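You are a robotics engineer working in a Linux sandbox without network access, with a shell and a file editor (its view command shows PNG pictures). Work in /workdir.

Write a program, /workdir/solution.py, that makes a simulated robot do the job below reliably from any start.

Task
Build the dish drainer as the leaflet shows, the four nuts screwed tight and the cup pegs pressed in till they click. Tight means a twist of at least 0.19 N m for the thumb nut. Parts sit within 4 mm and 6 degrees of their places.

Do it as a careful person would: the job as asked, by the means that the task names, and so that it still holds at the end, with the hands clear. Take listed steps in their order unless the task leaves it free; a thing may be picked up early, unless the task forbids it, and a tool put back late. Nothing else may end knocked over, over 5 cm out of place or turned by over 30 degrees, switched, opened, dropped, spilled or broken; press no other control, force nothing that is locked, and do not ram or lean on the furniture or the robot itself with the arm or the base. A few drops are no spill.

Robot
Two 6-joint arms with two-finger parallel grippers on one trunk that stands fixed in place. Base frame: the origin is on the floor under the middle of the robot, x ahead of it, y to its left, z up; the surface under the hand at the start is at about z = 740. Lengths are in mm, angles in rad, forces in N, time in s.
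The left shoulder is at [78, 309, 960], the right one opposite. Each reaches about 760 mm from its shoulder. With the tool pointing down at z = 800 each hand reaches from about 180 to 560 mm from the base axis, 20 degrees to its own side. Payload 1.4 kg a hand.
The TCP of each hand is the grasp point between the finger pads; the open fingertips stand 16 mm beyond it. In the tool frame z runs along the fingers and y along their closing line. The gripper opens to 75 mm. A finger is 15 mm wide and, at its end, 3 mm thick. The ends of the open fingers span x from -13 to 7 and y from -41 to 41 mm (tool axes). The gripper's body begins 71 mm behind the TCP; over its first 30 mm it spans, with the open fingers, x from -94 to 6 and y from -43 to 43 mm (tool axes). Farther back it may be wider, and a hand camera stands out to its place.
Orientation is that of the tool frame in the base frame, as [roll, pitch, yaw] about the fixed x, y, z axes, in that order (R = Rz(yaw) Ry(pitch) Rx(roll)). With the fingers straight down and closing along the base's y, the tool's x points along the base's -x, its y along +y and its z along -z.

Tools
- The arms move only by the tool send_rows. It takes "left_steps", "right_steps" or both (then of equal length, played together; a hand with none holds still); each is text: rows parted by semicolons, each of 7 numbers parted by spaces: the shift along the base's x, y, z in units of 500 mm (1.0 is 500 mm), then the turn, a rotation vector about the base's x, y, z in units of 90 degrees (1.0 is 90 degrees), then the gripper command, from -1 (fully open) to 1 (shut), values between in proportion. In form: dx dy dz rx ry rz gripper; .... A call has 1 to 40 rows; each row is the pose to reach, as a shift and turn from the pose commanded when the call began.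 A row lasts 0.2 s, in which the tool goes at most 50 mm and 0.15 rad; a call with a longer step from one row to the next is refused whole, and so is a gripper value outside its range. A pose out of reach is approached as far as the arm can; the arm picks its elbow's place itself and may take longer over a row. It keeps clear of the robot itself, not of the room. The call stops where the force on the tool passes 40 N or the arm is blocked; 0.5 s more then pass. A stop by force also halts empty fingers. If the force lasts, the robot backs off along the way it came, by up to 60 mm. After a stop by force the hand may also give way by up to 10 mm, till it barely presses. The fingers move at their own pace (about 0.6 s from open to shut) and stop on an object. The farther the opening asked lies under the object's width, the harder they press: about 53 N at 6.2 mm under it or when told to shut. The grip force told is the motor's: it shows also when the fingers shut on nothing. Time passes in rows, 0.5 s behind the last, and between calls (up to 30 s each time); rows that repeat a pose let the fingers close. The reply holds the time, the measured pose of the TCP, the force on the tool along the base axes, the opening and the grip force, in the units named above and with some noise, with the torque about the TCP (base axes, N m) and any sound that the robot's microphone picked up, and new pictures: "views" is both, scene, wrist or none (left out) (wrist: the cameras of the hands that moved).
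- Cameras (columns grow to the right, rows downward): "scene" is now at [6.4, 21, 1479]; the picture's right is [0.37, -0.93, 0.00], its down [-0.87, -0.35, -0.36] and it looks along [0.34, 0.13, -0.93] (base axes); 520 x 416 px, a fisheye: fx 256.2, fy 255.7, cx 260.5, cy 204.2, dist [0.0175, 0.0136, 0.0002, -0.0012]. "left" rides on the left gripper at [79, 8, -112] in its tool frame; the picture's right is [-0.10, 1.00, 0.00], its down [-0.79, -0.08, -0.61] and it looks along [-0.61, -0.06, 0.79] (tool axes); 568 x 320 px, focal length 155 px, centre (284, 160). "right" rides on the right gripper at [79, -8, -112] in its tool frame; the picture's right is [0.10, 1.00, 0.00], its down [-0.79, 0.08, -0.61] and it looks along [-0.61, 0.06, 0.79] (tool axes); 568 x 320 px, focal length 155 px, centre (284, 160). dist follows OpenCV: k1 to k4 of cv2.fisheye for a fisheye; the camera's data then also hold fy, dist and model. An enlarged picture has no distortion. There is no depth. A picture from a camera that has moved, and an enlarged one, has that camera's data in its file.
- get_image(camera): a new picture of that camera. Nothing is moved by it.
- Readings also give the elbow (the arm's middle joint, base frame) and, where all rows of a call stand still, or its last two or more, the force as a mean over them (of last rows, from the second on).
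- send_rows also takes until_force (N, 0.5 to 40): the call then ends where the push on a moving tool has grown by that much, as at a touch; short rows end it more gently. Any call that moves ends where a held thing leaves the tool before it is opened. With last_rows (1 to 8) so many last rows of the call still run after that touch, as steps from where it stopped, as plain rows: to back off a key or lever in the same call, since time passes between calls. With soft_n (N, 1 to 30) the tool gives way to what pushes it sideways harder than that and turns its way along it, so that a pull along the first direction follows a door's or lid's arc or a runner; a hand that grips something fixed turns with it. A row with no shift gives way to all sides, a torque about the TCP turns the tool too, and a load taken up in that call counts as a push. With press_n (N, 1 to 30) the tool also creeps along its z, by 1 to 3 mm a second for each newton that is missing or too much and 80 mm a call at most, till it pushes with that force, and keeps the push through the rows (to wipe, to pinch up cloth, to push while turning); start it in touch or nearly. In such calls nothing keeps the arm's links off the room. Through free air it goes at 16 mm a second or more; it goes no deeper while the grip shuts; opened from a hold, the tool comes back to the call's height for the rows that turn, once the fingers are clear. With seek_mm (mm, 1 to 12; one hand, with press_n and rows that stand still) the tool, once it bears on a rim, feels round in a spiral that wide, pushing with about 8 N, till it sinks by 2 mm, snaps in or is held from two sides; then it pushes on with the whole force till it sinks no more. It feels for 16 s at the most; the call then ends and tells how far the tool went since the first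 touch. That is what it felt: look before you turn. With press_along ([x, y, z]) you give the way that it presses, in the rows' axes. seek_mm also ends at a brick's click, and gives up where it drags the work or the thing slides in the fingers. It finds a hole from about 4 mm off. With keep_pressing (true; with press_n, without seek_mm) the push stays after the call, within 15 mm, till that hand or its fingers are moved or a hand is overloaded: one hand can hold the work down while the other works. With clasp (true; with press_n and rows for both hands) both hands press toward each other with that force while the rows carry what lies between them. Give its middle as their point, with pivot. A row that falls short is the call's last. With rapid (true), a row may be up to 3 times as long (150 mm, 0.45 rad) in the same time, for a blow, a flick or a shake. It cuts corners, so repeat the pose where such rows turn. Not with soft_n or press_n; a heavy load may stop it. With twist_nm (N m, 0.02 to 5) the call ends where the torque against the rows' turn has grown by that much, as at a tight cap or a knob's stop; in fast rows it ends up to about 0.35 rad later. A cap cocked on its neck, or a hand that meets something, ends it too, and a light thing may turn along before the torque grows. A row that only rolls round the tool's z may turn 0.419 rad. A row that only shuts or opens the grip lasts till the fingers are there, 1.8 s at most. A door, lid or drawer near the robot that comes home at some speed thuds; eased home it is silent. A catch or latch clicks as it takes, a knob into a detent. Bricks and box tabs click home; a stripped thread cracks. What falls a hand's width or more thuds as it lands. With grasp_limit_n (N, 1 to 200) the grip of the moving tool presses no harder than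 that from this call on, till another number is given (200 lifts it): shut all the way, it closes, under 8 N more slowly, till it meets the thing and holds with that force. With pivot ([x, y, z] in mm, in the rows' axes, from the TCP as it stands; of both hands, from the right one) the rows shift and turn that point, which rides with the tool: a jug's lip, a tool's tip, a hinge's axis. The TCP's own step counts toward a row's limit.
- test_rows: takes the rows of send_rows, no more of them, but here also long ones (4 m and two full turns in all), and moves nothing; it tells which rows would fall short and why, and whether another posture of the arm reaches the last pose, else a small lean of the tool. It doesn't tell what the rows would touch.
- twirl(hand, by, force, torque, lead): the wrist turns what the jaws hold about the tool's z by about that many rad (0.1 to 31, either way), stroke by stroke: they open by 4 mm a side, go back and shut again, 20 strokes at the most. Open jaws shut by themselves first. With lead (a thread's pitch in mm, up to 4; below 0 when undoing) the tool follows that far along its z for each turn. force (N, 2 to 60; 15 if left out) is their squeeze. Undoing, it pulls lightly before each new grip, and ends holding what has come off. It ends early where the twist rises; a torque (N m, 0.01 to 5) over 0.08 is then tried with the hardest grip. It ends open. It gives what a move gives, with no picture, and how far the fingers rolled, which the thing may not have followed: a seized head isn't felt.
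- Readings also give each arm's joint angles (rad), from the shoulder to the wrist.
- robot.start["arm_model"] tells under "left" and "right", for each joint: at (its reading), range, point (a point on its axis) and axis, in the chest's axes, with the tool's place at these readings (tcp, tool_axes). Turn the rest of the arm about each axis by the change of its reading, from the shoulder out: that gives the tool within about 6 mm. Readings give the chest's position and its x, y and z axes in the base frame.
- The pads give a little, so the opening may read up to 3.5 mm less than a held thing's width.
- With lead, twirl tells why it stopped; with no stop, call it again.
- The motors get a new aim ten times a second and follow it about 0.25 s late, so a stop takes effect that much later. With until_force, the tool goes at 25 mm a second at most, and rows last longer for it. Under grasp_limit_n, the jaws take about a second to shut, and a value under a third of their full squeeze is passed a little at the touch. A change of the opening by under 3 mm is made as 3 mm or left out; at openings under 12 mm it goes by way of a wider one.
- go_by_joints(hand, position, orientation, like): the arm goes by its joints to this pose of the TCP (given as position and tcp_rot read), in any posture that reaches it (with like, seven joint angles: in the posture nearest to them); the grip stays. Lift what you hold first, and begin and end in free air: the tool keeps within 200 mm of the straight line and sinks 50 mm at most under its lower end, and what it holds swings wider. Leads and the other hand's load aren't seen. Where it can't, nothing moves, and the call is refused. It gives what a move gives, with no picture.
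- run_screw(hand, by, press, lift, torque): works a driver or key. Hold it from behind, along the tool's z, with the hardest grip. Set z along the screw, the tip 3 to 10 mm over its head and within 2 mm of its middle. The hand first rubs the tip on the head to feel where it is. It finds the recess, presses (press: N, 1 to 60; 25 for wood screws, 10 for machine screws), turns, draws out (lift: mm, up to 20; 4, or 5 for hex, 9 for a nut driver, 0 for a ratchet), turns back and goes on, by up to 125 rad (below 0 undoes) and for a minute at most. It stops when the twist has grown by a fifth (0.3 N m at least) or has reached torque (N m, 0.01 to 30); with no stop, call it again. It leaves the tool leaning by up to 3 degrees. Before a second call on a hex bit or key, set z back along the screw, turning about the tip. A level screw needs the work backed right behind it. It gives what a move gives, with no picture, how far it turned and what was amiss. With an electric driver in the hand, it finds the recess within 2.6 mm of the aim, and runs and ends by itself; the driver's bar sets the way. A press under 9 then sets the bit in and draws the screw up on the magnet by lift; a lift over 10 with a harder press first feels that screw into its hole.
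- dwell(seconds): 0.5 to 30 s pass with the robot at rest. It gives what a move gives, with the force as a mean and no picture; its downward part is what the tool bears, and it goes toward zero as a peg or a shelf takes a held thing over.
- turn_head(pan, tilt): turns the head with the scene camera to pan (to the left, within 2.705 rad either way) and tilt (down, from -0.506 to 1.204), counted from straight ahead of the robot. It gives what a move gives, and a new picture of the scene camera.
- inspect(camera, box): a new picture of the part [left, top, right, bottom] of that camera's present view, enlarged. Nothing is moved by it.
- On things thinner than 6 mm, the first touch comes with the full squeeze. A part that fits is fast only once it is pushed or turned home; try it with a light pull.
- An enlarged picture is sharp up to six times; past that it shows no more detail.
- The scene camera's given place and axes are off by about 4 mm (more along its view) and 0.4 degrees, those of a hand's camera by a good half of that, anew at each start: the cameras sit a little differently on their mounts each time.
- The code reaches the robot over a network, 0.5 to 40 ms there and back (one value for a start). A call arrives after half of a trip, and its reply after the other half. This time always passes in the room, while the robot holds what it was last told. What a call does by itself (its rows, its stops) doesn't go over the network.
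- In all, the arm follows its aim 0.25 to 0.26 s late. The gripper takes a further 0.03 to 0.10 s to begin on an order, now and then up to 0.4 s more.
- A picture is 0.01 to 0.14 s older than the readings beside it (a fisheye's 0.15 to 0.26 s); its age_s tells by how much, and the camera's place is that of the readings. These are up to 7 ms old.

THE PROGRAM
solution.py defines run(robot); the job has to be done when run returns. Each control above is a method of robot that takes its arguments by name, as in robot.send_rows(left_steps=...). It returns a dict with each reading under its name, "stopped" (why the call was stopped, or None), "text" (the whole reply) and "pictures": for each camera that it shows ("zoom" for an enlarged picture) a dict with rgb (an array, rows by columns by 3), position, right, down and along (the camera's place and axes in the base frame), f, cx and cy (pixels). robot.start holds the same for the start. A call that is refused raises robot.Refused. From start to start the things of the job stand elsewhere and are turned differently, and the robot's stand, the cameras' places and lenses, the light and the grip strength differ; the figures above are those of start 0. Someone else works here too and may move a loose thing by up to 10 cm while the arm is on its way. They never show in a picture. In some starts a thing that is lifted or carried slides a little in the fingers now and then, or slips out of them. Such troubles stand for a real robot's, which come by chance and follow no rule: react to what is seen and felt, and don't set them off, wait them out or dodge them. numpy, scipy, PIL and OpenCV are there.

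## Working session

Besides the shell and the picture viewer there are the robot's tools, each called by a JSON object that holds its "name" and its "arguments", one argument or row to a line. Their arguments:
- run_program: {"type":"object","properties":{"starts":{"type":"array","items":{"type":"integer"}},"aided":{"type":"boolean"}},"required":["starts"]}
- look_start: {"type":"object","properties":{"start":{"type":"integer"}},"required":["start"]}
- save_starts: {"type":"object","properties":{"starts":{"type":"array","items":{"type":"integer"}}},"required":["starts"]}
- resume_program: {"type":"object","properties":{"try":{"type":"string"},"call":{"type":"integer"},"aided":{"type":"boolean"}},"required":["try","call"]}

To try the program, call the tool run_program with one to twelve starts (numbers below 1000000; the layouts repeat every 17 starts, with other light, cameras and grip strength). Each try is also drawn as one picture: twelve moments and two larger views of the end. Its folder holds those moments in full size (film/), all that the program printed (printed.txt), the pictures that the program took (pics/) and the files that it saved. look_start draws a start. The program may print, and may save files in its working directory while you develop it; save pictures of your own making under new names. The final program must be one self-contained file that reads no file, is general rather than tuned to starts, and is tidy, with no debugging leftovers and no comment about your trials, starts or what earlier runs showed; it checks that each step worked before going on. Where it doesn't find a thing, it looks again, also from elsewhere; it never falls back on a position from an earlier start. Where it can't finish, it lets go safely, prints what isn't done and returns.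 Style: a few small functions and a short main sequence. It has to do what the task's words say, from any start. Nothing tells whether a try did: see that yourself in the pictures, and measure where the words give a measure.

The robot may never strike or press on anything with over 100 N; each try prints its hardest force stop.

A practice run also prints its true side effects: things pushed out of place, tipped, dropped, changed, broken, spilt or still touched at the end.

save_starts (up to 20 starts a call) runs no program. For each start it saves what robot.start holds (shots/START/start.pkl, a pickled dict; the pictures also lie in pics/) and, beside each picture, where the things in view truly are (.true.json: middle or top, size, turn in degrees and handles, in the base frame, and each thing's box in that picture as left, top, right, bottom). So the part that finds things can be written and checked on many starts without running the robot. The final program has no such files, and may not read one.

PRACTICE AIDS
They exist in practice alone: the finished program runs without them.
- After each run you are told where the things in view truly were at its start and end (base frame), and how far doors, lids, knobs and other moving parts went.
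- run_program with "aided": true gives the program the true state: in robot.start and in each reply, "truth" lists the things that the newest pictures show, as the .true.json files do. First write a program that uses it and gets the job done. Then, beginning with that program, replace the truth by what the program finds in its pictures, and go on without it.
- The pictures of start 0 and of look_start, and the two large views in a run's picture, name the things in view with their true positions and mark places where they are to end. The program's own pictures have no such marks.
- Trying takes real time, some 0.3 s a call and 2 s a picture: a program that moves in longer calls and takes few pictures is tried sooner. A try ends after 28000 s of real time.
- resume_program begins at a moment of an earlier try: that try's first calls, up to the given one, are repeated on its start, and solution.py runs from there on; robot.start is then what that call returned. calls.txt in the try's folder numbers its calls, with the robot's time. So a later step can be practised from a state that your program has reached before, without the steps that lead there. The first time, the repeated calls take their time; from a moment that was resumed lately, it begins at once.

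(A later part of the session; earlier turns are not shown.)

```bash
cd /workdir; cat mk.sh; wc -l src/*.py; cat src/a_geom.py src/b_shapes.py
```

```text
#!/bin/bash
# mk.sh [RUN CHECKPOINT] : dev build (src/*.py + dev3.py), optionally resuming from a pickled world
( cat src/[a-z]_*.py; cat dev3.py; if [ -n "$1" ]; then echo "def resumed(robot):
    world=restore(robot,'$1','$2'); ${3:-_run(robot,world)}"; fi ) > solution.py
   164 src/a_geom.py
   169 src/b_shapes.py
   247 src/c_vision.py
   178 src/d_hand.py
   241 src/e_survey.py
   282 src/f_plan.py
   170 src/g_world.py
   449 src/h_skills.py
   150 src/i_main.py
  2050 total
import collections
import contextlib
import functools
import heapq
import itertools
import re

import cv2
import numpy as np
from scipy import ndimage
from scipy.spatial import ConvexHull
from scipy.spatial.transform import Rotation

TABLE_Z = 740.0
UP = np.array([0.0, 0.0, 1.0])
MM = np.array([1, 1, 1, 100, 100, 100])  # weighs a shift and a turn alike
SIDE = {"left": 1, "right": -1}


class Trouble(Exception):
    """A step did not work out."""


# ---------------------------------------------------------------- poses

def frame(position=(0, 0, 0), rotation=None):
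    T = np.eye(4)
    T[:3, 3] = position
    if rotation is not None:
        T[:3, :3] = rotation
    return T


def rot(vector):
    return Rotation.from_rotvec(vector).as_matrix()


def rotvec(matrix):
    return Rotation.from_matrix(matrix[:3, :3]).as_rotvec()


def rx(a):
    c, s = np.cos(a), np.sin(a)
    return np.array([[1, 0, 0], [0, c, -s], [0, s, c]])


def ry(a):
    c, s = np.cos(a), np.sin(a)
    return np.array([[c, 0, s], [0, 1, 0], [-s, 0, c]])


def rz(a):
    c, s = np.cos(a), np.sin(a)
    return np.array([[c, -s, 0], [s, c, 0], [0, 0, 1]])


def inv(T):
    return frame(-T[:3, :3].T @ T[:3, 3], T[:3, :3].T)


def apply(T, points):
    return np.asarray(points, float) @ T[:3, :3].T + T[:3, 3]


def carried(poses, points):
    return points @ np.swapaxes(poses[..., :3, :3], -1, -2) + poses[..., None, :3, 3]


def shifted(T, shift):
    return frame(shift) @ T


def raised(T, height):
    return shifted(T, (0, 0, height))


def turned(T, vector, about):
    R = rot(vector)
    return frame(about + R @ (T[:3, 3] - about), R @ T[:3, :3])


def nudged(T, step):
    """T moved by six numbers along and about its own axes."""
    return T @ frame(step[:3], rot(step[3:]))


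def gap(A, B):
    """The six numbers that nudge A to B."""
    D = inv(A) @ B
    return np.r_[D[:3, 3], rotvec(D)]


def on_table(x, y, yaw=0.0):
    return frame((x, y, TABLE_Z), rz(yaw))


def yaw_of(T):
    return np.arctan2(T[1, 0], T[0, 0])


def norm(v):
    return np.linalg.norm(v, axis=-1)


def unit(v):
    return v / np.maximum(norm(v), 1e-9)[..., None]


def wrap(a, period=2 * np.pi):
    return (a + period / 2) % period - period / 2


# ---------------------------------------------------------------- arm kinematics

UPPER_ARM, FOREARM, FOREARM_BEND = 264.0, np.hypot(245, 60), np.arctan2(60, 245)
WRIST_DROP, WRIST_TO_TCP = 74.0, np.array([44.0, 0.0, 166.3])
JOINT_RANGE = np.array([[-2.58, 3.01], [-1.53, 2.05], [0.035, 3.05], [-1.535, 1.535], [0.035, 3.1], [-2.059, 2.059]])
DOWN = np.diag([-1.0, 1.0, -1.0])


def shoulder(hand):
    return np.array([60.0, 300.0 * SIDE[hand], 960.0])


def chain(hand, q):
    """A point on each joint's axis, the axes, and the tool's pose."""
    s, quarter = SIDE[hand], np.pi / 2
    R1 = rz(-s * q[0])
    R2 = R1 @ ry(q[1])
    R3 = R2 @ ry(q[2] - quarter)
    R4 = R3 @ ry(q[3] - quarter)
    R5 = R4 @ rx(s * (q[4] - quarter))
    R6 = R5 @ rz(s * q[5]) @ DOWN
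    points = np.cumsum([shoulder(hand), R1[:, 0] * 20, R2[:, 2] * UPPER_ARM, R3 @ (245, 0, 60),
                        -R4[:, 2] * WRIST_DROP, np.zeros(3)], axis=0)
    axes = np.array([-s * UP, R1[:, 1], R1[:, 1], R1[:, 1], s * R4[:, 0], s * R5[:, 2]])
    return points, axes, frame(points[5] + R6 @ WRIST_TO_TCP, R6)


def joints_for(hand, T):
    """The joint angles, elbow up, that give one or many poses of the tool; not numbers where it is too far."""
    s = SIDE[hand]
    x, y, z = np.moveaxis(T[..., :3, 3] - T[..., :3, :3] @ WRIST_TO_TCP - shoulder(hand), -1, 0)
    heading, M = np.arctan2(y, x), T[..., :3, :3] @ DOWN
    cos, sin = np.cos(heading)[..., None], np.sin(heading)[..., None]
    ahead, aside = cos * M[..., 0, :] + sin * M[..., 1, :], cos * M[..., 1, :] - sin * M[..., 0, :]
    pitch, roll = np.arctan2(ahead[..., 2], M[..., 2, 2]), -np.arcsin(np.clip(aside[..., 2], -1, 1))
    r, z = np.hypot(x, y) - 20 + WRIST_DROP * np.sin(pitch), z + WRIST_DROP * np.cos(pitch)
    c = (r * r + z * z - UPPER_ARM ** 2 - FOREARM ** 2) / (2 * UPPER_ARM * FOREARM)
    bend = np.arccos(np.where(abs(c) < 1, c, np.nan))
    lift = np.arctan2(r, z) - np.arctan2(FOREARM * np.sin(bend), UPPER_ARM + FOREARM * c)
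    elbow = bend + FOREARM_BEND
    return np.stack([-s * heading, lift, elbow, pitch - lift - elbow + np.pi, s * roll + np.pi / 2,
                     s * np.arctan2(aside[..., 0], aside[..., 1])], -1)


def strain(q, margin=0.08):
    """A cost for coming near a joint's limit or a straight elbow; infinite beyond them."""
    room, bend = np.minimum(q - JOINT_RANGE[:, 0], JOINT_RANGE[:, 1] - q), q[..., 2] - FOREARM_BEND
    cost = 10 * (np.maximum(0.3 - room, 0) ** 2).sum(-1) + 5 * np.maximum(0.85 - bend, 0) ** 2
    cost += 30 * np.maximum(0.55 - bend, 0) ** 2
    return np.where((room.min(-1) > margin) & (bend > 0.22 + margin), cost, np.inf)


# ---------------------------------------------------------------- shapes of the kit (mm, foot at z = 0)

COLOURS = {"table": (165, 152, 128), "tray": (60, 68, 77), "wood": (160, 118, 66), "hole": (38, 26, 14),
           "pit": (22, 25, 28), "teal": (30, 135, 122), "white": (180, 176, 172), "steel": (150, 145, 142),
           "black": (30, 30, 30), "robot": (55, 53, 52), "shade": (112, 108, 100), "chalk": (152, 149, 146)}
PAINT = {name: i for i, name in enumerate(COLOURS)}


class Solid:
    """A convex piece of a part. Its outline is matched in pictures if it is traced."""

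    def __init__(self, points, paint, traced=True, bulk=True):
        self.paint, self.traced, self.bulk = PAINT[paint], traced, bulk
        hull = ConvexHull(np.asarray(points, float))
        self.planes, face = np.unique(hull.equations.round(4) + 0.0, axis=0, return_inverse=True)
        face = face.ravel()
        edges = [(*np.delete(hull.simplices[i], k), face[i], face[j]) for i, others in enumerate(hull.neighbors)
                 for k, j in enumerate(others) if i < j and face[i] != face[j]]
        edges = np.array(edges)
        self.ends, self.faces = hull.points[edges[:, :2]], edges[:, 2:]
        self.corners = hull.points[hull.vertices]
        self.centre = (self.corners.min(0) + self.corners.max(0)) / 2
        self.radius = norm(self.corners - self.centre).max()


def corners(x, y, z):
    return np.array(list(itertools.product(x, y, z)), float)


def lathe(x, y, profile, sides=24):
    """Points of a round body about an upright axis, from (radius, height) pairs."""
    a = np.arange(sides) * 2 * np.pi / sides
    grow = 2 / (1 + np.cos(np.pi / sides))
    return np.vstack([np.c_[x + grow * r * np.cos(a), y + grow * r * np.sin(a), np.full(sides, z)] for r, z in profile])


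def spot(x, y, z, radius, paint="hole", traced=True):
    """The mouth of a hole."""
    return Solid(lathe(x, y, [(radius, z - 0.02), (radius, z + 0.02)], 16 if radius < 10 else 36), paint, traced, bulk=False)


def rod(a, b, radius, sides=12):
    a, b = np.array(a, float), np.array(b, float)
    axis = unit(b - a)
    u = unit(np.cross(axis, (1, 0, 0) if abs(axis[0]) < 0.9 else (0, 1, 0)))
    ring = lathe(0, 0, [(radius, 0)], sides) @ np.array([u, np.cross(axis, u), axis])
    return np.vstack([a + ring, b + ring])


def rounded_box(x, y, z, r):
    steps = [(0, 1, 1), (0.3, 0.3, 1)]
    cuts = {p for step in steps for p in itertools.permutations(step)}
    return np.vstack([corners(*[(lo + r * c, hi - r * c) for (lo, hi), c in zip((x, y, z), cut)]) for cut in cuts])


FLOOR, RIM_TOP, STUD_TOP, SOCKET_TOP, RING_TOP = 8.8, 16.0, 40.3, 24.0, 18.0
RAIL_Y, STUD_X = (78.0, -2.0), 125.0
SOCKETS = [(-110.0, -66.0), (-45.0, -66.0), (20.0, -66.0)]
RING = (100.0, -66.0)
HOOP_X = [-85.0, -51.0, -17.0, 17.0, 51.0, 85.0]
RAIL_HEIGHT, THREAD, HOOP_SPAN = 20.0, 6.2, 80.0
HOLDER_TOP, PEG_HOLDER_TOP = 34.0, 20.0
PLATE_X, PLATE_Z, PLATE_MARGIN = 166.3, (785.0, 840.0), 12.7


def base_shape():
    solids = [Solid(corners((-150, 150), (-110, 110), (0, FLOOR)), "tray", False)]
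    for s in (-1, 1):
        solids.append(Solid(corners((-150, 150), (s * 106, s * 110), (0, RIM_TOP)), "tray"))
        solids.append(Solid(corners((s * 146, s * 150), (-110, 110), (0, RIM_TOP)), "tray"))
        for y in RAIL_Y:
            solids.append(Solid(lathe(s * STUD_X, y, [(3, FLOOR), (3, 28)], 12), "tray", False))
            solids.append(Solid(lathe(s * STUD_X, y, [(3, 28), (3, STUD_TOP - 1), (2, STUD_TOP)], 16), "steel"))
    for x, y in SOCKETS:
        solids += [Solid(lathe(x, y, [(11, FLOOR), (11, SOCKET_TOP - 1)]), "tray", False), spot(x, y, SOCKET_TOP - 1, 6.3, "pit")]
    return solids + [Solid(lathe(*RING, [(33, FLOOR), (33, RING_TOP)]), "tray", False)]


def rail_shape():
    holes = [spot(x, 0, z, 3.4) for x in [-STUD_X, STUD_X] + HOOP_X for z in (0, RAIL_HEIGHT)]
    return [Solid(corners((-140, 140), (-12, 12), (0, RAIL_HEIGHT)), "wood")] + holes


def nut_shape():
    return [Solid(lathe(0, 0, [(12.2, 0), (12.7, 0.6), (12.7, 13.4), (12.2, 14)]), "black")]


def hoop_shape(height, paint):
    solids, wire = [Solid(rounded_box((-6, 6), (-27.6, 27.6), (height - 13, height), 2), paint)], height - 6.5
    for s in (-1, 1):
        y = s * HOOP_SPAN / 2
        bend = [(0, y, wire - 10), (0, y - s * 3, wire - 3), (0, y - s * 10, wire), (0, y - s * 13, wire)]
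        solids.append(Solid(rod((0, y, 0), bend[0], 2.5), "steel"))
        solids += [Solid(rod(a, b, 2.5, 6), "steel", False) for a, b in zip(bend, bend[1:])]
    return solids


def peg_shape():
    return [Solid(lathe(0, 0, [(6, 0), (6, 14)]), "wood"), Solid(lathe(0, 0, [(8, 14), (8, 85)]), "wood"),
            Solid(lathe(0, 0, [(8.3, 85), (8.3, 95.5), (4.6, 99.3)]), "teal")]


def pot_shape():
    return [Solid(lathe(0, 0, [(28, 0), (28, 80)], 36), "white"), spot(0, 0, 80, 25.5, "shade")]


def divider_shape():
    return [Solid(lathe(0, 0, [(23.4, 0), (23.4, 3.7)], 32), "teal"),
            Solid(corners((-20.6, 20.6), (-1.3, 1.3), (3, 73.5)), "teal"),
            Solid(rounded_box((-10.6, 10.6), (-5.7, 5.7), (73.5, 99), 2), "teal")]


def hoop_holder_shape():
    holes = [spot(42 * (i - 2.5), s * HOOP_SPAN / 2, HOLDER_TOP, 3.4, traced=False) for i in range(6) for s in (-1, 1)]
    return [Solid(corners((-125, 125), (-55, 55), (0, HOLDER_TOP)), "wood")] + holes


def peg_holder_shape():
    return [Solid(corners((-80, 80), (-30, 30), (0, PEG_HOLDER_TOP)), "wood")]


def finger_shape(s):
    """One finger, in the tool frame, with its pad at y = 0."""
    sections = [((-3.6, 3.2), 1.5, 16), ((-7, 6), 2.5, 14.8), ((-27, 5.3), 7.6, -11), ((-48.5, 6.3), 24.5, -53),
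                ((-40, 5), 12, -22), ((-94, 6), 20, -42), ((-94, 6), 24, -58)]
    cuts = [corners(x, (0, s * thick), (z,)) for x, thick, z in sections]
    return [Solid(np.vstack(cuts[:3]), "robot"), Solid(np.vstack(cuts[2:4]), "robot"), Solid(np.vstack(cuts[4:]), "robot", False)]


def palm_shape():
    """The gripper's body, the wrist behind it and the camera on its rod."""
    return [Solid(corners((-94, 6), (-48, 48), (-85, -55)), "robot", False),
            Solid(lathe(-44, 0, [(32, -200), (32, -85)], 12), "robot", False),
            Solid(corners((-44, 80), (-12, 12), (-128, -118)), "robot", False),
            Solid(corners((0, 26), (-22, 22), (-13, 13)) @ ry(0.91).T + (80, 0, -113), "robot", False)]


def plate_shape():
    """The plate that carries the arms."""
    return [Solid(corners((-200, PLATE_X), (-446, 446), PLATE_Z), "robot", bulk=False)]


def trunk_shape():
    feet = [Solid(lathe(*shoulder(hand)[:2], [(72, PLATE_Z[1]), (72, 990)], 12), "robot", False) for hand in SIDE]
    return feet + plate_shape()


SHAPES = {"base": base_shape(), "rail": rail_shape(), "nut": nut_shape(), "tall hoop": hoop_shape(121, "teal"),
          "low hoop": hoop_shape(86, "chalk"), "peg": peg_shape(), "pot": pot_shape(), "divider": divider_shape(),
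          "hoop holder": hoop_holder_shape(), "peg holder": peg_holder_shape(),
          "plate": plate_shape(), "trunk": trunk_shape(),
          "finger+": finger_shape(1), "finger-": finger_shape(-1), "palm": palm_shape()}
ROUND = ("nut", "peg", "pot")
SLENDER = ("tall hoop", "low hoop", "peg")


@functools.lru_cache(None)
def skin(kind):
    """Points all over a shape's surface."""
    points = []
    for solid in SHAPES[kind]:
        low, high = solid.corners.min(0), solid.corners.max(0)
        grid = corners(*[np.linspace(a + 0.1, b - 0.1, int((b - a) / 9) + 2) for a, b in zip(low, high)])
        depth = (grid @ solid.planes[:, :3].T + solid.planes[:, 3]).max(1)
        points += [grid[(depth < 0) & (depth > -5)]] + [np.linspace(a, b, int(norm(b - a) / 8) + 2) for a, b in solid.ends]
    points = np.vstack(points)
    return points[np.unique(np.round(points / 4), axis=0, return_index=True)[1]]
```

```bash
cd /workdir; cat src/c_vision.py src/d_hand.py
```

```text
# ---------------------------------------------------------------- matching the shapes to pictures

class Body:
    """Something with a pose: on its own, or riding on a parent."""

    def __init__(self, kind, local, parent=None):
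        self.kind, self.solids = kind, SHAPES.get(kind, [])
        self.local, self.parent, self.fallen = local, parent, False

    @property
    def pose(self):
        return self.local if self.parent is None else self.parent.pose @ self.local

    @property
    def place(self):
        return self.pose[:3, 3]

    def put(self, pose, parent=None):
        self.local, self.parent = (pose if parent is None else inv(parent.pose) @ pose), parent

    def rides_on(self, other):
        return self is other or (self.parent is not None and self.parent.rides_on(other))


def camera_pose(picture):
    axes = np.column_stack([picture["right"], picture["down"], picture["along"]])
    return frame(picture["position"], Rotation.from_matrix(axes).as_matrix())


TINT = np.array([[1 / 3, 1 / 3, 1 / 3], [1.5, 0, -1.5], [-1, 2, -1]])


def tint(rgb):
    """Log brightness and two hue measures, weighted so that shadows count for little."""
    return np.log(np.asarray(rgb, np.float32) + 12) @ TINT.T.astype(np.float32)


PAINT_TINT = tint(list(COLOURS.values()))


class View:
    """A pinhole picture and the body that stands for its camera."""

    def __init__(self, picture, camera):
        self.camera, self.rgb = camera, picture["rgb"]
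        self.f, self.centre = picture["f"], np.array([picture["cx"], picture["cy"]]) - 0.5
        self.size = np.array(self.rgb.shape[1::-1])
        self.smooth = cv2.GaussianBlur(self.rgb.astype(np.float32), (0, 0), 0.7)

    def project(self, points):
        p = apply(inv(self.camera.pose), points)
        return self.centre + self.f * p[..., :2] / np.maximum(p[..., 2:], 1e-3), p[..., 2]

    def rays(self, pixels):
        xy = (np.asarray(pixels, float) - self.centre) / self.f
        return unit(np.concatenate([xy, np.ones_like(xy[..., :1])], -1)) @ self.camera.pose[:3, :3].T

    def at_height(self, pixels, z):
        d, o = self.rays(pixels), self.camera.place
        return o + d * (z - o[2]) / d[..., 2:]

    def holds(self, pixels, margin=2):
        return ((pixels > margin) & (pixels < self.size - 1 - margin)).all(-1)

    def sample(self, pixels):
        p = pixels.astype(np.float32)
        return cv2.remap(self.smooth, p[..., 0], p[..., 1], cv2.INTER_LINEAR, borderMode=cv2.BORDER_REPLICATE)


def cast(bodies, origin, rays):
    """Distance and paint of the first thing that each ray meets."""
    depth, paint = np.full(len(rays), 1e5), np.full(len(rays), PAINT["table"])
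    for body in bodies:
        T = inv(body.pose)
        o, d = apply(T, origin), rays @ T[:3, :3].T
        for solid in body.solids:
            v = solid.centre - o
            near = np.nonzero(v @ v - (d @ v) ** 2 < solid.radius ** 2)[0]
            if not len(near):
                continue
            rate = d[near] @ solid.planes[:, :3].T + 1e-12
            t = -(solid.planes[:, :3] @ o + solid.planes[:, 3]) / rate
            enter, leave = np.where(rate < 0, t, -1e9).max(1), np.where(rate > 0, t, 1e9).min(1)
            hit = (enter < leave) & (enter > 0) & (enter < depth[near])
            depth[near[hit]], paint[near[hit]] = enter[hit], solid.paint
    return depth, paint


def outline(body, view, spacing):
    """Points along the outlines of a body's solids, about spacing pixels apart, with the way the outline runs."""
    T = body.pose
    eye = apply(inv(T), view.camera.place)
    ends, paints = [np.zeros((0, 2, 3))], []
    for solid in body.solids:
        if solid.traced:
            front = (solid.planes[:, :3] @ eye + solid.planes[:, 3] > 0)[solid.faces]
            e = solid.ends[front[:, 0] != front[:, 1]]
            wrong_way = np.cross(e[:, 1] - e[:, 0], e[:, 0] - eye) @ (solid.centre - eye) > 0
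            e[wrong_way] = e[wrong_way, ::-1]
            ends.append(e)
            paints += [solid.paint] * len(e)
    ends = np.concatenate(ends)
    run = ends[:, 1] - ends[:, 0]
    length = np.cumsum(np.r_[0, norm(run) * view.f / norm(ends.mean(1) - eye) / spacing])
    marks = np.arange(0.5, length[-1])
    i = np.searchsorted(length, marks) - 1
    points = ends[i, 0] + run[i] * ((marks - length[i]) / np.diff(length)[i])[:, None]
    return apply(T, points), unit(run[i]) @ T[:3, :3].T, np.array(paints, int)[i]


class Edges:
    """The stretches of a body's outline that a view should show, and the change of colour across each."""

    def __init__(self, body, view, scene, spacing=4.0):
        self.body, self.view = body, view
        points, run, paint = outline(body, view, spacing)
        pixels, depth = view.project(points)
        keep = (depth > 20) & view.holds(pixels)
        points, run, paint, pixels = points[keep], run[keep], paint[keep], pixels[keep]
        across = unit(view.project(points + 0.2 * run)[0] - pixels)[:, ::-1] * (1, -1)
        eye = view.camera.place
        depth, seen = cast(scene, eye, view.rays(np.vstack([pixels + k * across for k in (-0.5, 0.5, 2.5)])))
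        depth, seen, distance = depth.reshape(3, -1), seen.reshape(3, -1), norm(points - eye)
        keep = ((seen[0] == paint) & (seen[1] != paint) & (seen[1] == seen[2]) & (depth[0] > distance - 12)
                & (depth[1] > distance - 2.5 * distance / view.f - 1))
        change = PAINT_TINT[seen[1]] - PAINT_TINT[paint]
        keep &= norm(change) > 0.3
        self.points, self.across, self.change = apply(inv(body.pose), points[keep]), across[keep], change[keep]
        self.per_mm = view.f / distance[keep]

    def pixels(self):
        return self.view.project(apply(self.body.pose, self.points))[0]

    def responses(self, reach):
        """How well the picture shows the expected change of colour, at offsets across the outline."""
        offsets = np.arange(-reach - 2, reach + 2.5)
        self.start = self.pixels()
        self.colours = self.view.sample(self.start[:, None] + offsets[:, None] * self.across[:, None])
        tints = tint(self.colours)
        step = tints[:, 2:] - tints[:, :-2]
        along = np.einsum("nkc,nc->nk", step, unit(self.change))
        return along * np.clip(along / (norm(step) + 1e-3), 0, 1) / norm(self.change)[:, None]

    def match(self, reach):
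        """Finds the picture's edge near each point, to a fraction of a pixel."""
        if not len(self.points):
            self.found, self.good = np.zeros((0, 2)), np.zeros(0, bool)
            return
        response = self.responses(reach)
        inner, rows = response[:, 1:-1], np.arange(len(response))
        peak = (inner >= response[:, :-2]) & (inner >= response[:, 2:])
        score = np.where(peak, np.minimum(inner, 0.5), 0) / (1 + (np.arange(-reach, reach + 1) / (reach + 1)) ** 2)
        k = score.argmax(1)
        near = self.colours[rows[:, None], k[:, None] + np.arange(5)]
        rise = np.maximum(np.einsum("nkc,nc->nk", np.diff(near, axis=1), unit(near[:, 4] - near[:, 0])), 0) ** 2
        offset = k - reach + rise @ np.arange(-1.5, 2) / (rise.sum(1) + 1e-6)
        self.found, self.good = self.start + offset[:, None] * self.across, score[rows, k] > 0.1

    def misses(self):
        return ((self.found - self.pixels()) * self.across).sum(1)

    def slopes(self, body):
        """How the points move across the outline, in pixels, when a body is nudged."""
        sign = self.body.rides_on(body) - self.view.camera.rides_on(body)
        if not sign:
            return np.zeros((len(self.points), 6))
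        world, C, B = apply(self.body.pose, self.points), self.view.camera.pose, body.pose
        p = apply(inv(C), world)
        push = np.c_[self.across, -(self.across * p[:, :2]).sum(1) / p[:, 2]] * (self.view.f / p[:, 2:])
        push = sign * push @ C[:3, :3].T @ B[:3, :3]
        return np.c_[push, np.cross(apply(inv(B), world), push)]


def best_nudge(view, traced, body, steps, scene, blur=1.5, spacing=4.0):
    """Moves a body by that one of the steps which lays the outlines best on the view's edges.
    An outline counts the more, the farther the steps move it."""
    edges = [Edges(b, view, scene, spacing) for b in traced]
    points = np.vstack([apply(e.body.pose, e.points) for e in edges])
    across, change = np.vstack([e.across for e in edges]), np.vstack([e.change for e in edges])
    if len(points) < 6:
        return
    tints = cv2.GaussianBlur(tint(view.rgb), (0, 0), blur)
    slope = np.concatenate(np.gradient(tints, axis=(1, 0)), axis=2) * 2.5 * blur
    moves = np.tile(np.eye(4), (len(steps), 1, 1))
    moves[:, :3, :3], moves[:, :3, 3] = rot(steps[:, 3:]), steps[:, :3]
    moves = body.pose @ moves @ inv(body.pose)
    to_camera = inv(view.camera.pose) @ (np.linalg.inv(moves) if view.camera.rides_on(body) else moves)
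    p = points @ to_camera[:, :3, :3].transpose(0, 2, 1) + to_camera[:, None, :3, 3]
    pixels = view.centre + view.f * p[..., :2] / np.maximum(p[..., 2:], 1)
    u, v = np.moveaxis(np.clip(pixels.round(), 0, view.size - 1).astype(int), -1, 0)
    want = (across[:, :, None] * change[:, None] / norm(change)[:, None, None] ** 2).reshape(-1, 6)
    travel = np.ptp((pixels * across).sum(-1), axis=0)
    weight = np.minimum(travel, 0.6 * np.percentile(travel, 97)) ** 2
    score = (np.clip(np.einsum("snk,nk->sn", slope[v, u], want), -0.2, 0.6) * view.holds(pixels)) @ weight
    score *= 1 - 0.04 * norm(steps / (abs(steps).max(0) + 1e-9))
    body.local = nudged(body.local, steps[score.argmax()])


def lattice(*spans):
    """Steps on a grid: for each of the six numbers (reach, count), or 0."""
    return np.array(list(itertools.product(*[np.linspace(-s[0], s[0], s[1]) if s else [0.0] for s in spans])))


SNUG = np.array([0.3, 0.3, 0.3, 1e-3, 1e-3, 1e-3])


def loose(body, *spreads):
    """Says how far (mm and rad, in its own axes) a body may lie from where it is now believed to be."""
    return body, body.local, np.ravel(spreads)


def fit(views, traced, slack, scene, reaches=(6, 3, 2), spacing=4.0):
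    """Moves the loose bodies in slack till the outlines of the traced bodies lie on the edges in the views.
    Each outline may also be a little too wide or narrow. Returns the share of each that was found,
    and how firmly the pictures fix the first loose body."""
    free, believed, spreads = zip(*slack)
    stiffness = 1 / np.maximum(np.concatenate([*spreads, [0.25] * len(traced)]), 1e-6) ** 2
    for reach in reaches:
        edges = [Edges(body, view, scene, spacing) for view in views for body in traced]
        spans = [round(reach * np.sqrt(max(e.per_mm.sum() / (len(e.points) + 1), 1))) for e in edges]
        for e, span in zip(edges, spans):
            e.match(span)
        spans = np.repeat(spans, [len(e.points) for e in edges])
        good = np.concatenate([e.good for e in edges])
        rough = np.concatenate([0.5 + 0.15 * e.per_mm for e in edges])
        for width in np.maximum(spans * np.array([[0.6], [0.4], [0.25], [0.15]]), rough):
            miss = np.concatenate([e.misses() for e in edges])
            J = np.vstack([np.column_stack([e.slopes(b) for b in free] + [e.per_mm * (e.body is b) for b in traced])
                           for e in edges])
            weighted = J.T * (good * 0.12 / rough ** 2 / (1 + (miss / width) ** 2) ** 2)
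            pull = np.concatenate([gap(body.local, T) for body, T in zip(free, believed)] + [np.zeros(len(traced))])
            step = np.linalg.solve(weighted @ J + np.diag(stiffness), weighted @ miss + stiffness * pull)
            for body, part in zip(free, step[:-len(traced)].reshape(-1, 6)):
                body.local = nudged(body.local, part)
    share = {}
    for body in traced:
        hits = np.concatenate([e.good & (abs(e.misses()) < 1 + 0.5 * e.per_mm) for e in edges if e.body is body])
        share[body] = hits.sum() / max(len(hits), 8)
    return share, (weighted @ J)[:6, :6]


def support(view, body, pose, scene):
    """The share of a body's outline that a view shows, if the body is taken to be at about that pose."""
    trial = Body(body.kind, pose)
    return fit([view], [trial], [loose(trial, SNUG)], [trial if b is body else b for b in scene], (2,), 2)[0][trial]


# ---------------------------------------------------------------- one arm with its gripper and camera

FULL_OPENING, THINNEST = 75.0, 8.0
TOOL_TO_WRIST = frame(-WRIST_TO_TCP)
PAD, EYE = np.array([-1.5, 0, 9]), np.array([79, 0, -112])
PLAY = np.array([1.0, 1.0, 1.0, 0.009, 0.009, 0.009])
JOINT_STIFFNESS = np.array([400e3, 400e3, 400e3, 10e3, 10e3, 10e3])
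UNKNOWN_ARM = np.array([7.0, 7.0, 7.0, 0.06, 0.06, 0.05])


def tool_pose(point, heading=0.0, tilt=0.0):
    """Fingers down at a point, the camera looking toward the heading, the tips leaning that way by the tilt."""
    return frame(point, rz(heading) @ ry(-tilt) @ DOWN)


def eased(count):
    u = np.arange(1, count + 1) / count
    return 0.3 * u + 0.7 * (u - np.sin(2 * np.pi * u) / (2 * np.pi))


class Hand:
    """Poses given to its methods are true ones; the joints' zero errors and play lie between them and the readings."""

    def __init__(self, robot, name):
        self.robot, self.name = robot, name
        self.zero, self.shift, self.play = np.zeros(6), np.zeros(3), np.eye(4)
        self.sightings, self.errand, self.origin, self.seat = [], None, None, None
        self.wrist = Body("wrist", np.eye(4))
        self.tool = Body("palm", inv(TOOL_TO_WRIST), self.wrist)
        self.fingers = [Body(kind, np.eye(4), self.tool) for kind in ("finger+", "finger-")]
        self.pinch = Body("pinch", frame(PAD), self.tool)
        self.bodies, self.held, self.grip, self.snapped = [self.tool] + self.fingers, None, -1.0, False
        self.note(robot.start)
        self.aim = self.read
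        self.camera = Body("camera", inv(self.read) @ camera_pose(robot.start["pictures"][name]), self.tool)

    def note(self, reply):
        """Takes in the readings of a reply."""
        self.reply, key = reply, self.name + "_"
        self.snapped |= bool(re.search("heard:.*(snap|click)", reply["text"]))
        self.read = frame(reply[key + "position"], Rotation.from_euler("xyz", reply[key + "tcp_rot"]).as_matrix())
        self.opening, self.force = reply[key + "opening"], np.array(reply[key + "contact_force"])
        self.joints = self.joints_near(self.read, np.delete(reply[key + "joint angles"], 2))
        self.wrist.local = self.true_pose(self.joints) @ self.play @ TOOL_TO_WRIST
        for finger, s in zip(self.fingers, (1, -1)):
            finger.local = frame((0, s * max(self.opening, 0) / 2, 0))
        return reply

    def joints_near(self, T, otherwise, within=0.05):
        q = joints_for(self.name, T)
        return q if abs(q - otherwise).max() < within else otherwise

    def true_pose(self, joints):
        return shifted(chain(self.name, joints + self.zero)[2], self.shift)

    def joints_to(self, T):
        return joints_for(self.name, shifted(T, -self.shift)) - self.zero

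    def reading_at(self, T):
        """What the arm would read with the tool truly at T."""
        q = self.joints_to(T @ inv(self.play))
        if np.isnan(q).any():
            raise Trouble(f"the {self.name} hand cannot reach {T[:3, 3].round()}")
        return chain(self.name, q)[2]

    @property
    def pose(self):
        return self.tool.pose

    def send(self, aims, **options):
        for i in range(0, len(aims), 40):
            rows = [np.r_[(T[:3, 3] - self.aim[:3, 3]) / 500, rotvec(T @ inv(self.aim)) / (np.pi / 2), self.grip]
                    for T in aims[i:i + 40]]
            text = ";".join(" ".join(f"{v:.6f}" for v in row) for row in rows)
            try:
                reply = self.note(self.robot.send_rows(**{self.name + "_steps": text}, **options))
            except self.robot.Refused as refusal:
                raise Trouble(f"a move was refused: {refusal}")
            last, short = aims[i:i + 40][-1], f"{self.name} hand out of reach" in reply["text"]
            self.aim = self.read if reply["stopped"] or short else last
            if self.held and self.opening < THINNEST:
                raise Trouble(f"the {self.held.kind} is not in the {self.name} hand")
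            if short and norm(gap(self.read, last) * MM) > 14:
                raise Trouble(f"the {self.name} arm falls short of {last[:3, 3].round()}")
            if reply["stopped"] and "twist_nm" not in options:
                raise Trouble(f"the {self.name} arm was stopped: {reply['stopped']}")
            if reply["stopped"]:
                break
        return reply

    def glide(self, at, pace, hold=1, **options):
        """Follows the aims at(u), u from 0 to 1, at no more than pace mm a row."""
        marks = [at(u) for u in np.linspace(0, 1, 9)]
        steps = np.array([gap(A, B) for A, B in zip(marks, marks[1:])])
        count = int(8 * 1.7 * max(norm(steps[:, :3]).max() / pace, norm(steps[:, 3:]).max() / min(0.12, pace / 200))) + 1
        return self.send([at(u) for u in eased(count)] + [marks[-1]] * hold, **options)

    def swing(self, route, pace=40):
        """Goes through a list of joint postures."""
        self.play = np.eye(4)
        for goal in route:
            start = self.joints_near(self.aim, self.joints)
            self.glide(lambda u: chain(self.name, start + u * (goal - start))[2], pace, hold=0)

    def slide(self, aim, pace=20, **options):
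        """Moves the aim in a straight line."""
        start, step = self.aim, gap(self.aim, aim)
        return self.glide(lambda u: nudged(start, u * step), pace, **options)

    def go(self, T, pace=20, **options):
        return self.slide(self.reading_at(T), pace, **options)

    def settle(self, T, within=0.6):
        """Goes to T and takes out what the joints' friction leaves, unless something is in the way."""
        goal, idle = self.reading_at(T), self.force
        self.slide(goal if norm(goal[:3, 3] - self.read[:3, 3]) > 3 else self.aim @ inv(self.read) @ goal, 10)
        for _ in range(4):
            miss = (goal - self.read)[:3, 3]
            if norm(miss * (1, 1, 0.5)) < within or norm(self.force - idle) > 16:
                break
            self.send([shifted(self.aim, 0.8 * miss.clip(-5, 5))])

    def relax(self, lift=0.0):
        """Stops pressing on whatever the hand touches."""
        self.slide(raised(self.read, lift))

    def push(self, force, shift):
        """Bends the soft joints so that the pads push with that much more force, and shifts the aim."""
        points, axes, T = chain(self.name, self.joints)
        bend = np.cross(axes, apply(T, PAD) - points) @ force / JOINT_STIFFNESS
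        return self.slide(shifted(chain(self.name, self.joints_near(self.aim, self.joints, 0.4) + bend)[2], shift), 6, hold=2)

    def set_opening(self, width, **options):
        self.grip = float(np.clip(1 - 2 * width / FULL_OPENING, -1, 1))
        return self.send([self.aim] * 2, **options)

    def view(self):
        reply = self.send([self.aim], views="wrist")
        return View(reply["pictures"][self.name], self.camera)

    def keep_play(self):
        """Keeps what a picture has shown about the tool's pose for the next small moves."""
        self.play = inv(self.true_pose(self.joints)) @ self.pose

    def learn(self, information):
        """Refits the joints' zero errors with one more sighting: the tool's pose now, known to that information."""
        noise = np.linalg.inv(information + 1e-6 * np.eye(6)) + np.diag(PLAY ** 2)
        self.sightings.append((self.joints, self.wrist.pose, np.linalg.inv(noise)))
        prior = np.diag(1 / np.array([0.02, 0.02, 0.02, 0.06, 0.04, 0.04, 2.5, 2.5, 1.5]) ** 2)
        for _ in range(3):
            H, g = prior.copy(), -prior @ np.r_[self.zero, self.shift]
            for q, seen, weight in self.sightings:
                points, axes, T = chain(self.name, q + self.zero)
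                W = shifted(T, self.shift) @ TOOL_TO_WRIST
                R = W[:3, :3]
                J = np.block([[R.T @ np.cross(axes, points[5] - points).T, R.T], [R.T @ axes.T, np.zeros((3, 3))]])
                miss = gap(W, seen)
                weight = weight / (1 + miss @ weight @ miss / 30)
                H, g = H + J.T @ weight @ J, g + J.T @ weight @ miss
            step = np.linalg.solve(H, g)
            self.zero, self.shift = self.zero + step[:6], self.shift + step[6:]
        self.play = np.eye(4)
        self.note(self.reply)


def enlarge(robot, name, view, points, margin=6.0):
    """An enlarged view around some points; None if they lie outside the view."""
    pixels, depth = view.project(np.reshape(points, (-1, 3)))
    pixels = pixels[(depth > 20) & view.holds(pixels, 0)]
    if not len(pixels):
        return None
    low, high = pixels.min(0) - margin, pixels.max(0) + margin
    half = view.size / 2 * np.clip(((high - low) / view.size).max(), 1 / 6, 1)
    middle = np.clip((low + high) / 2, half, view.size - half)
    box = [int(v) for v in np.r_[middle - half, middle + half]]
    return View(robot.inspect(camera=name, box=box)["pictures"]["zoom"], view.camera)
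```

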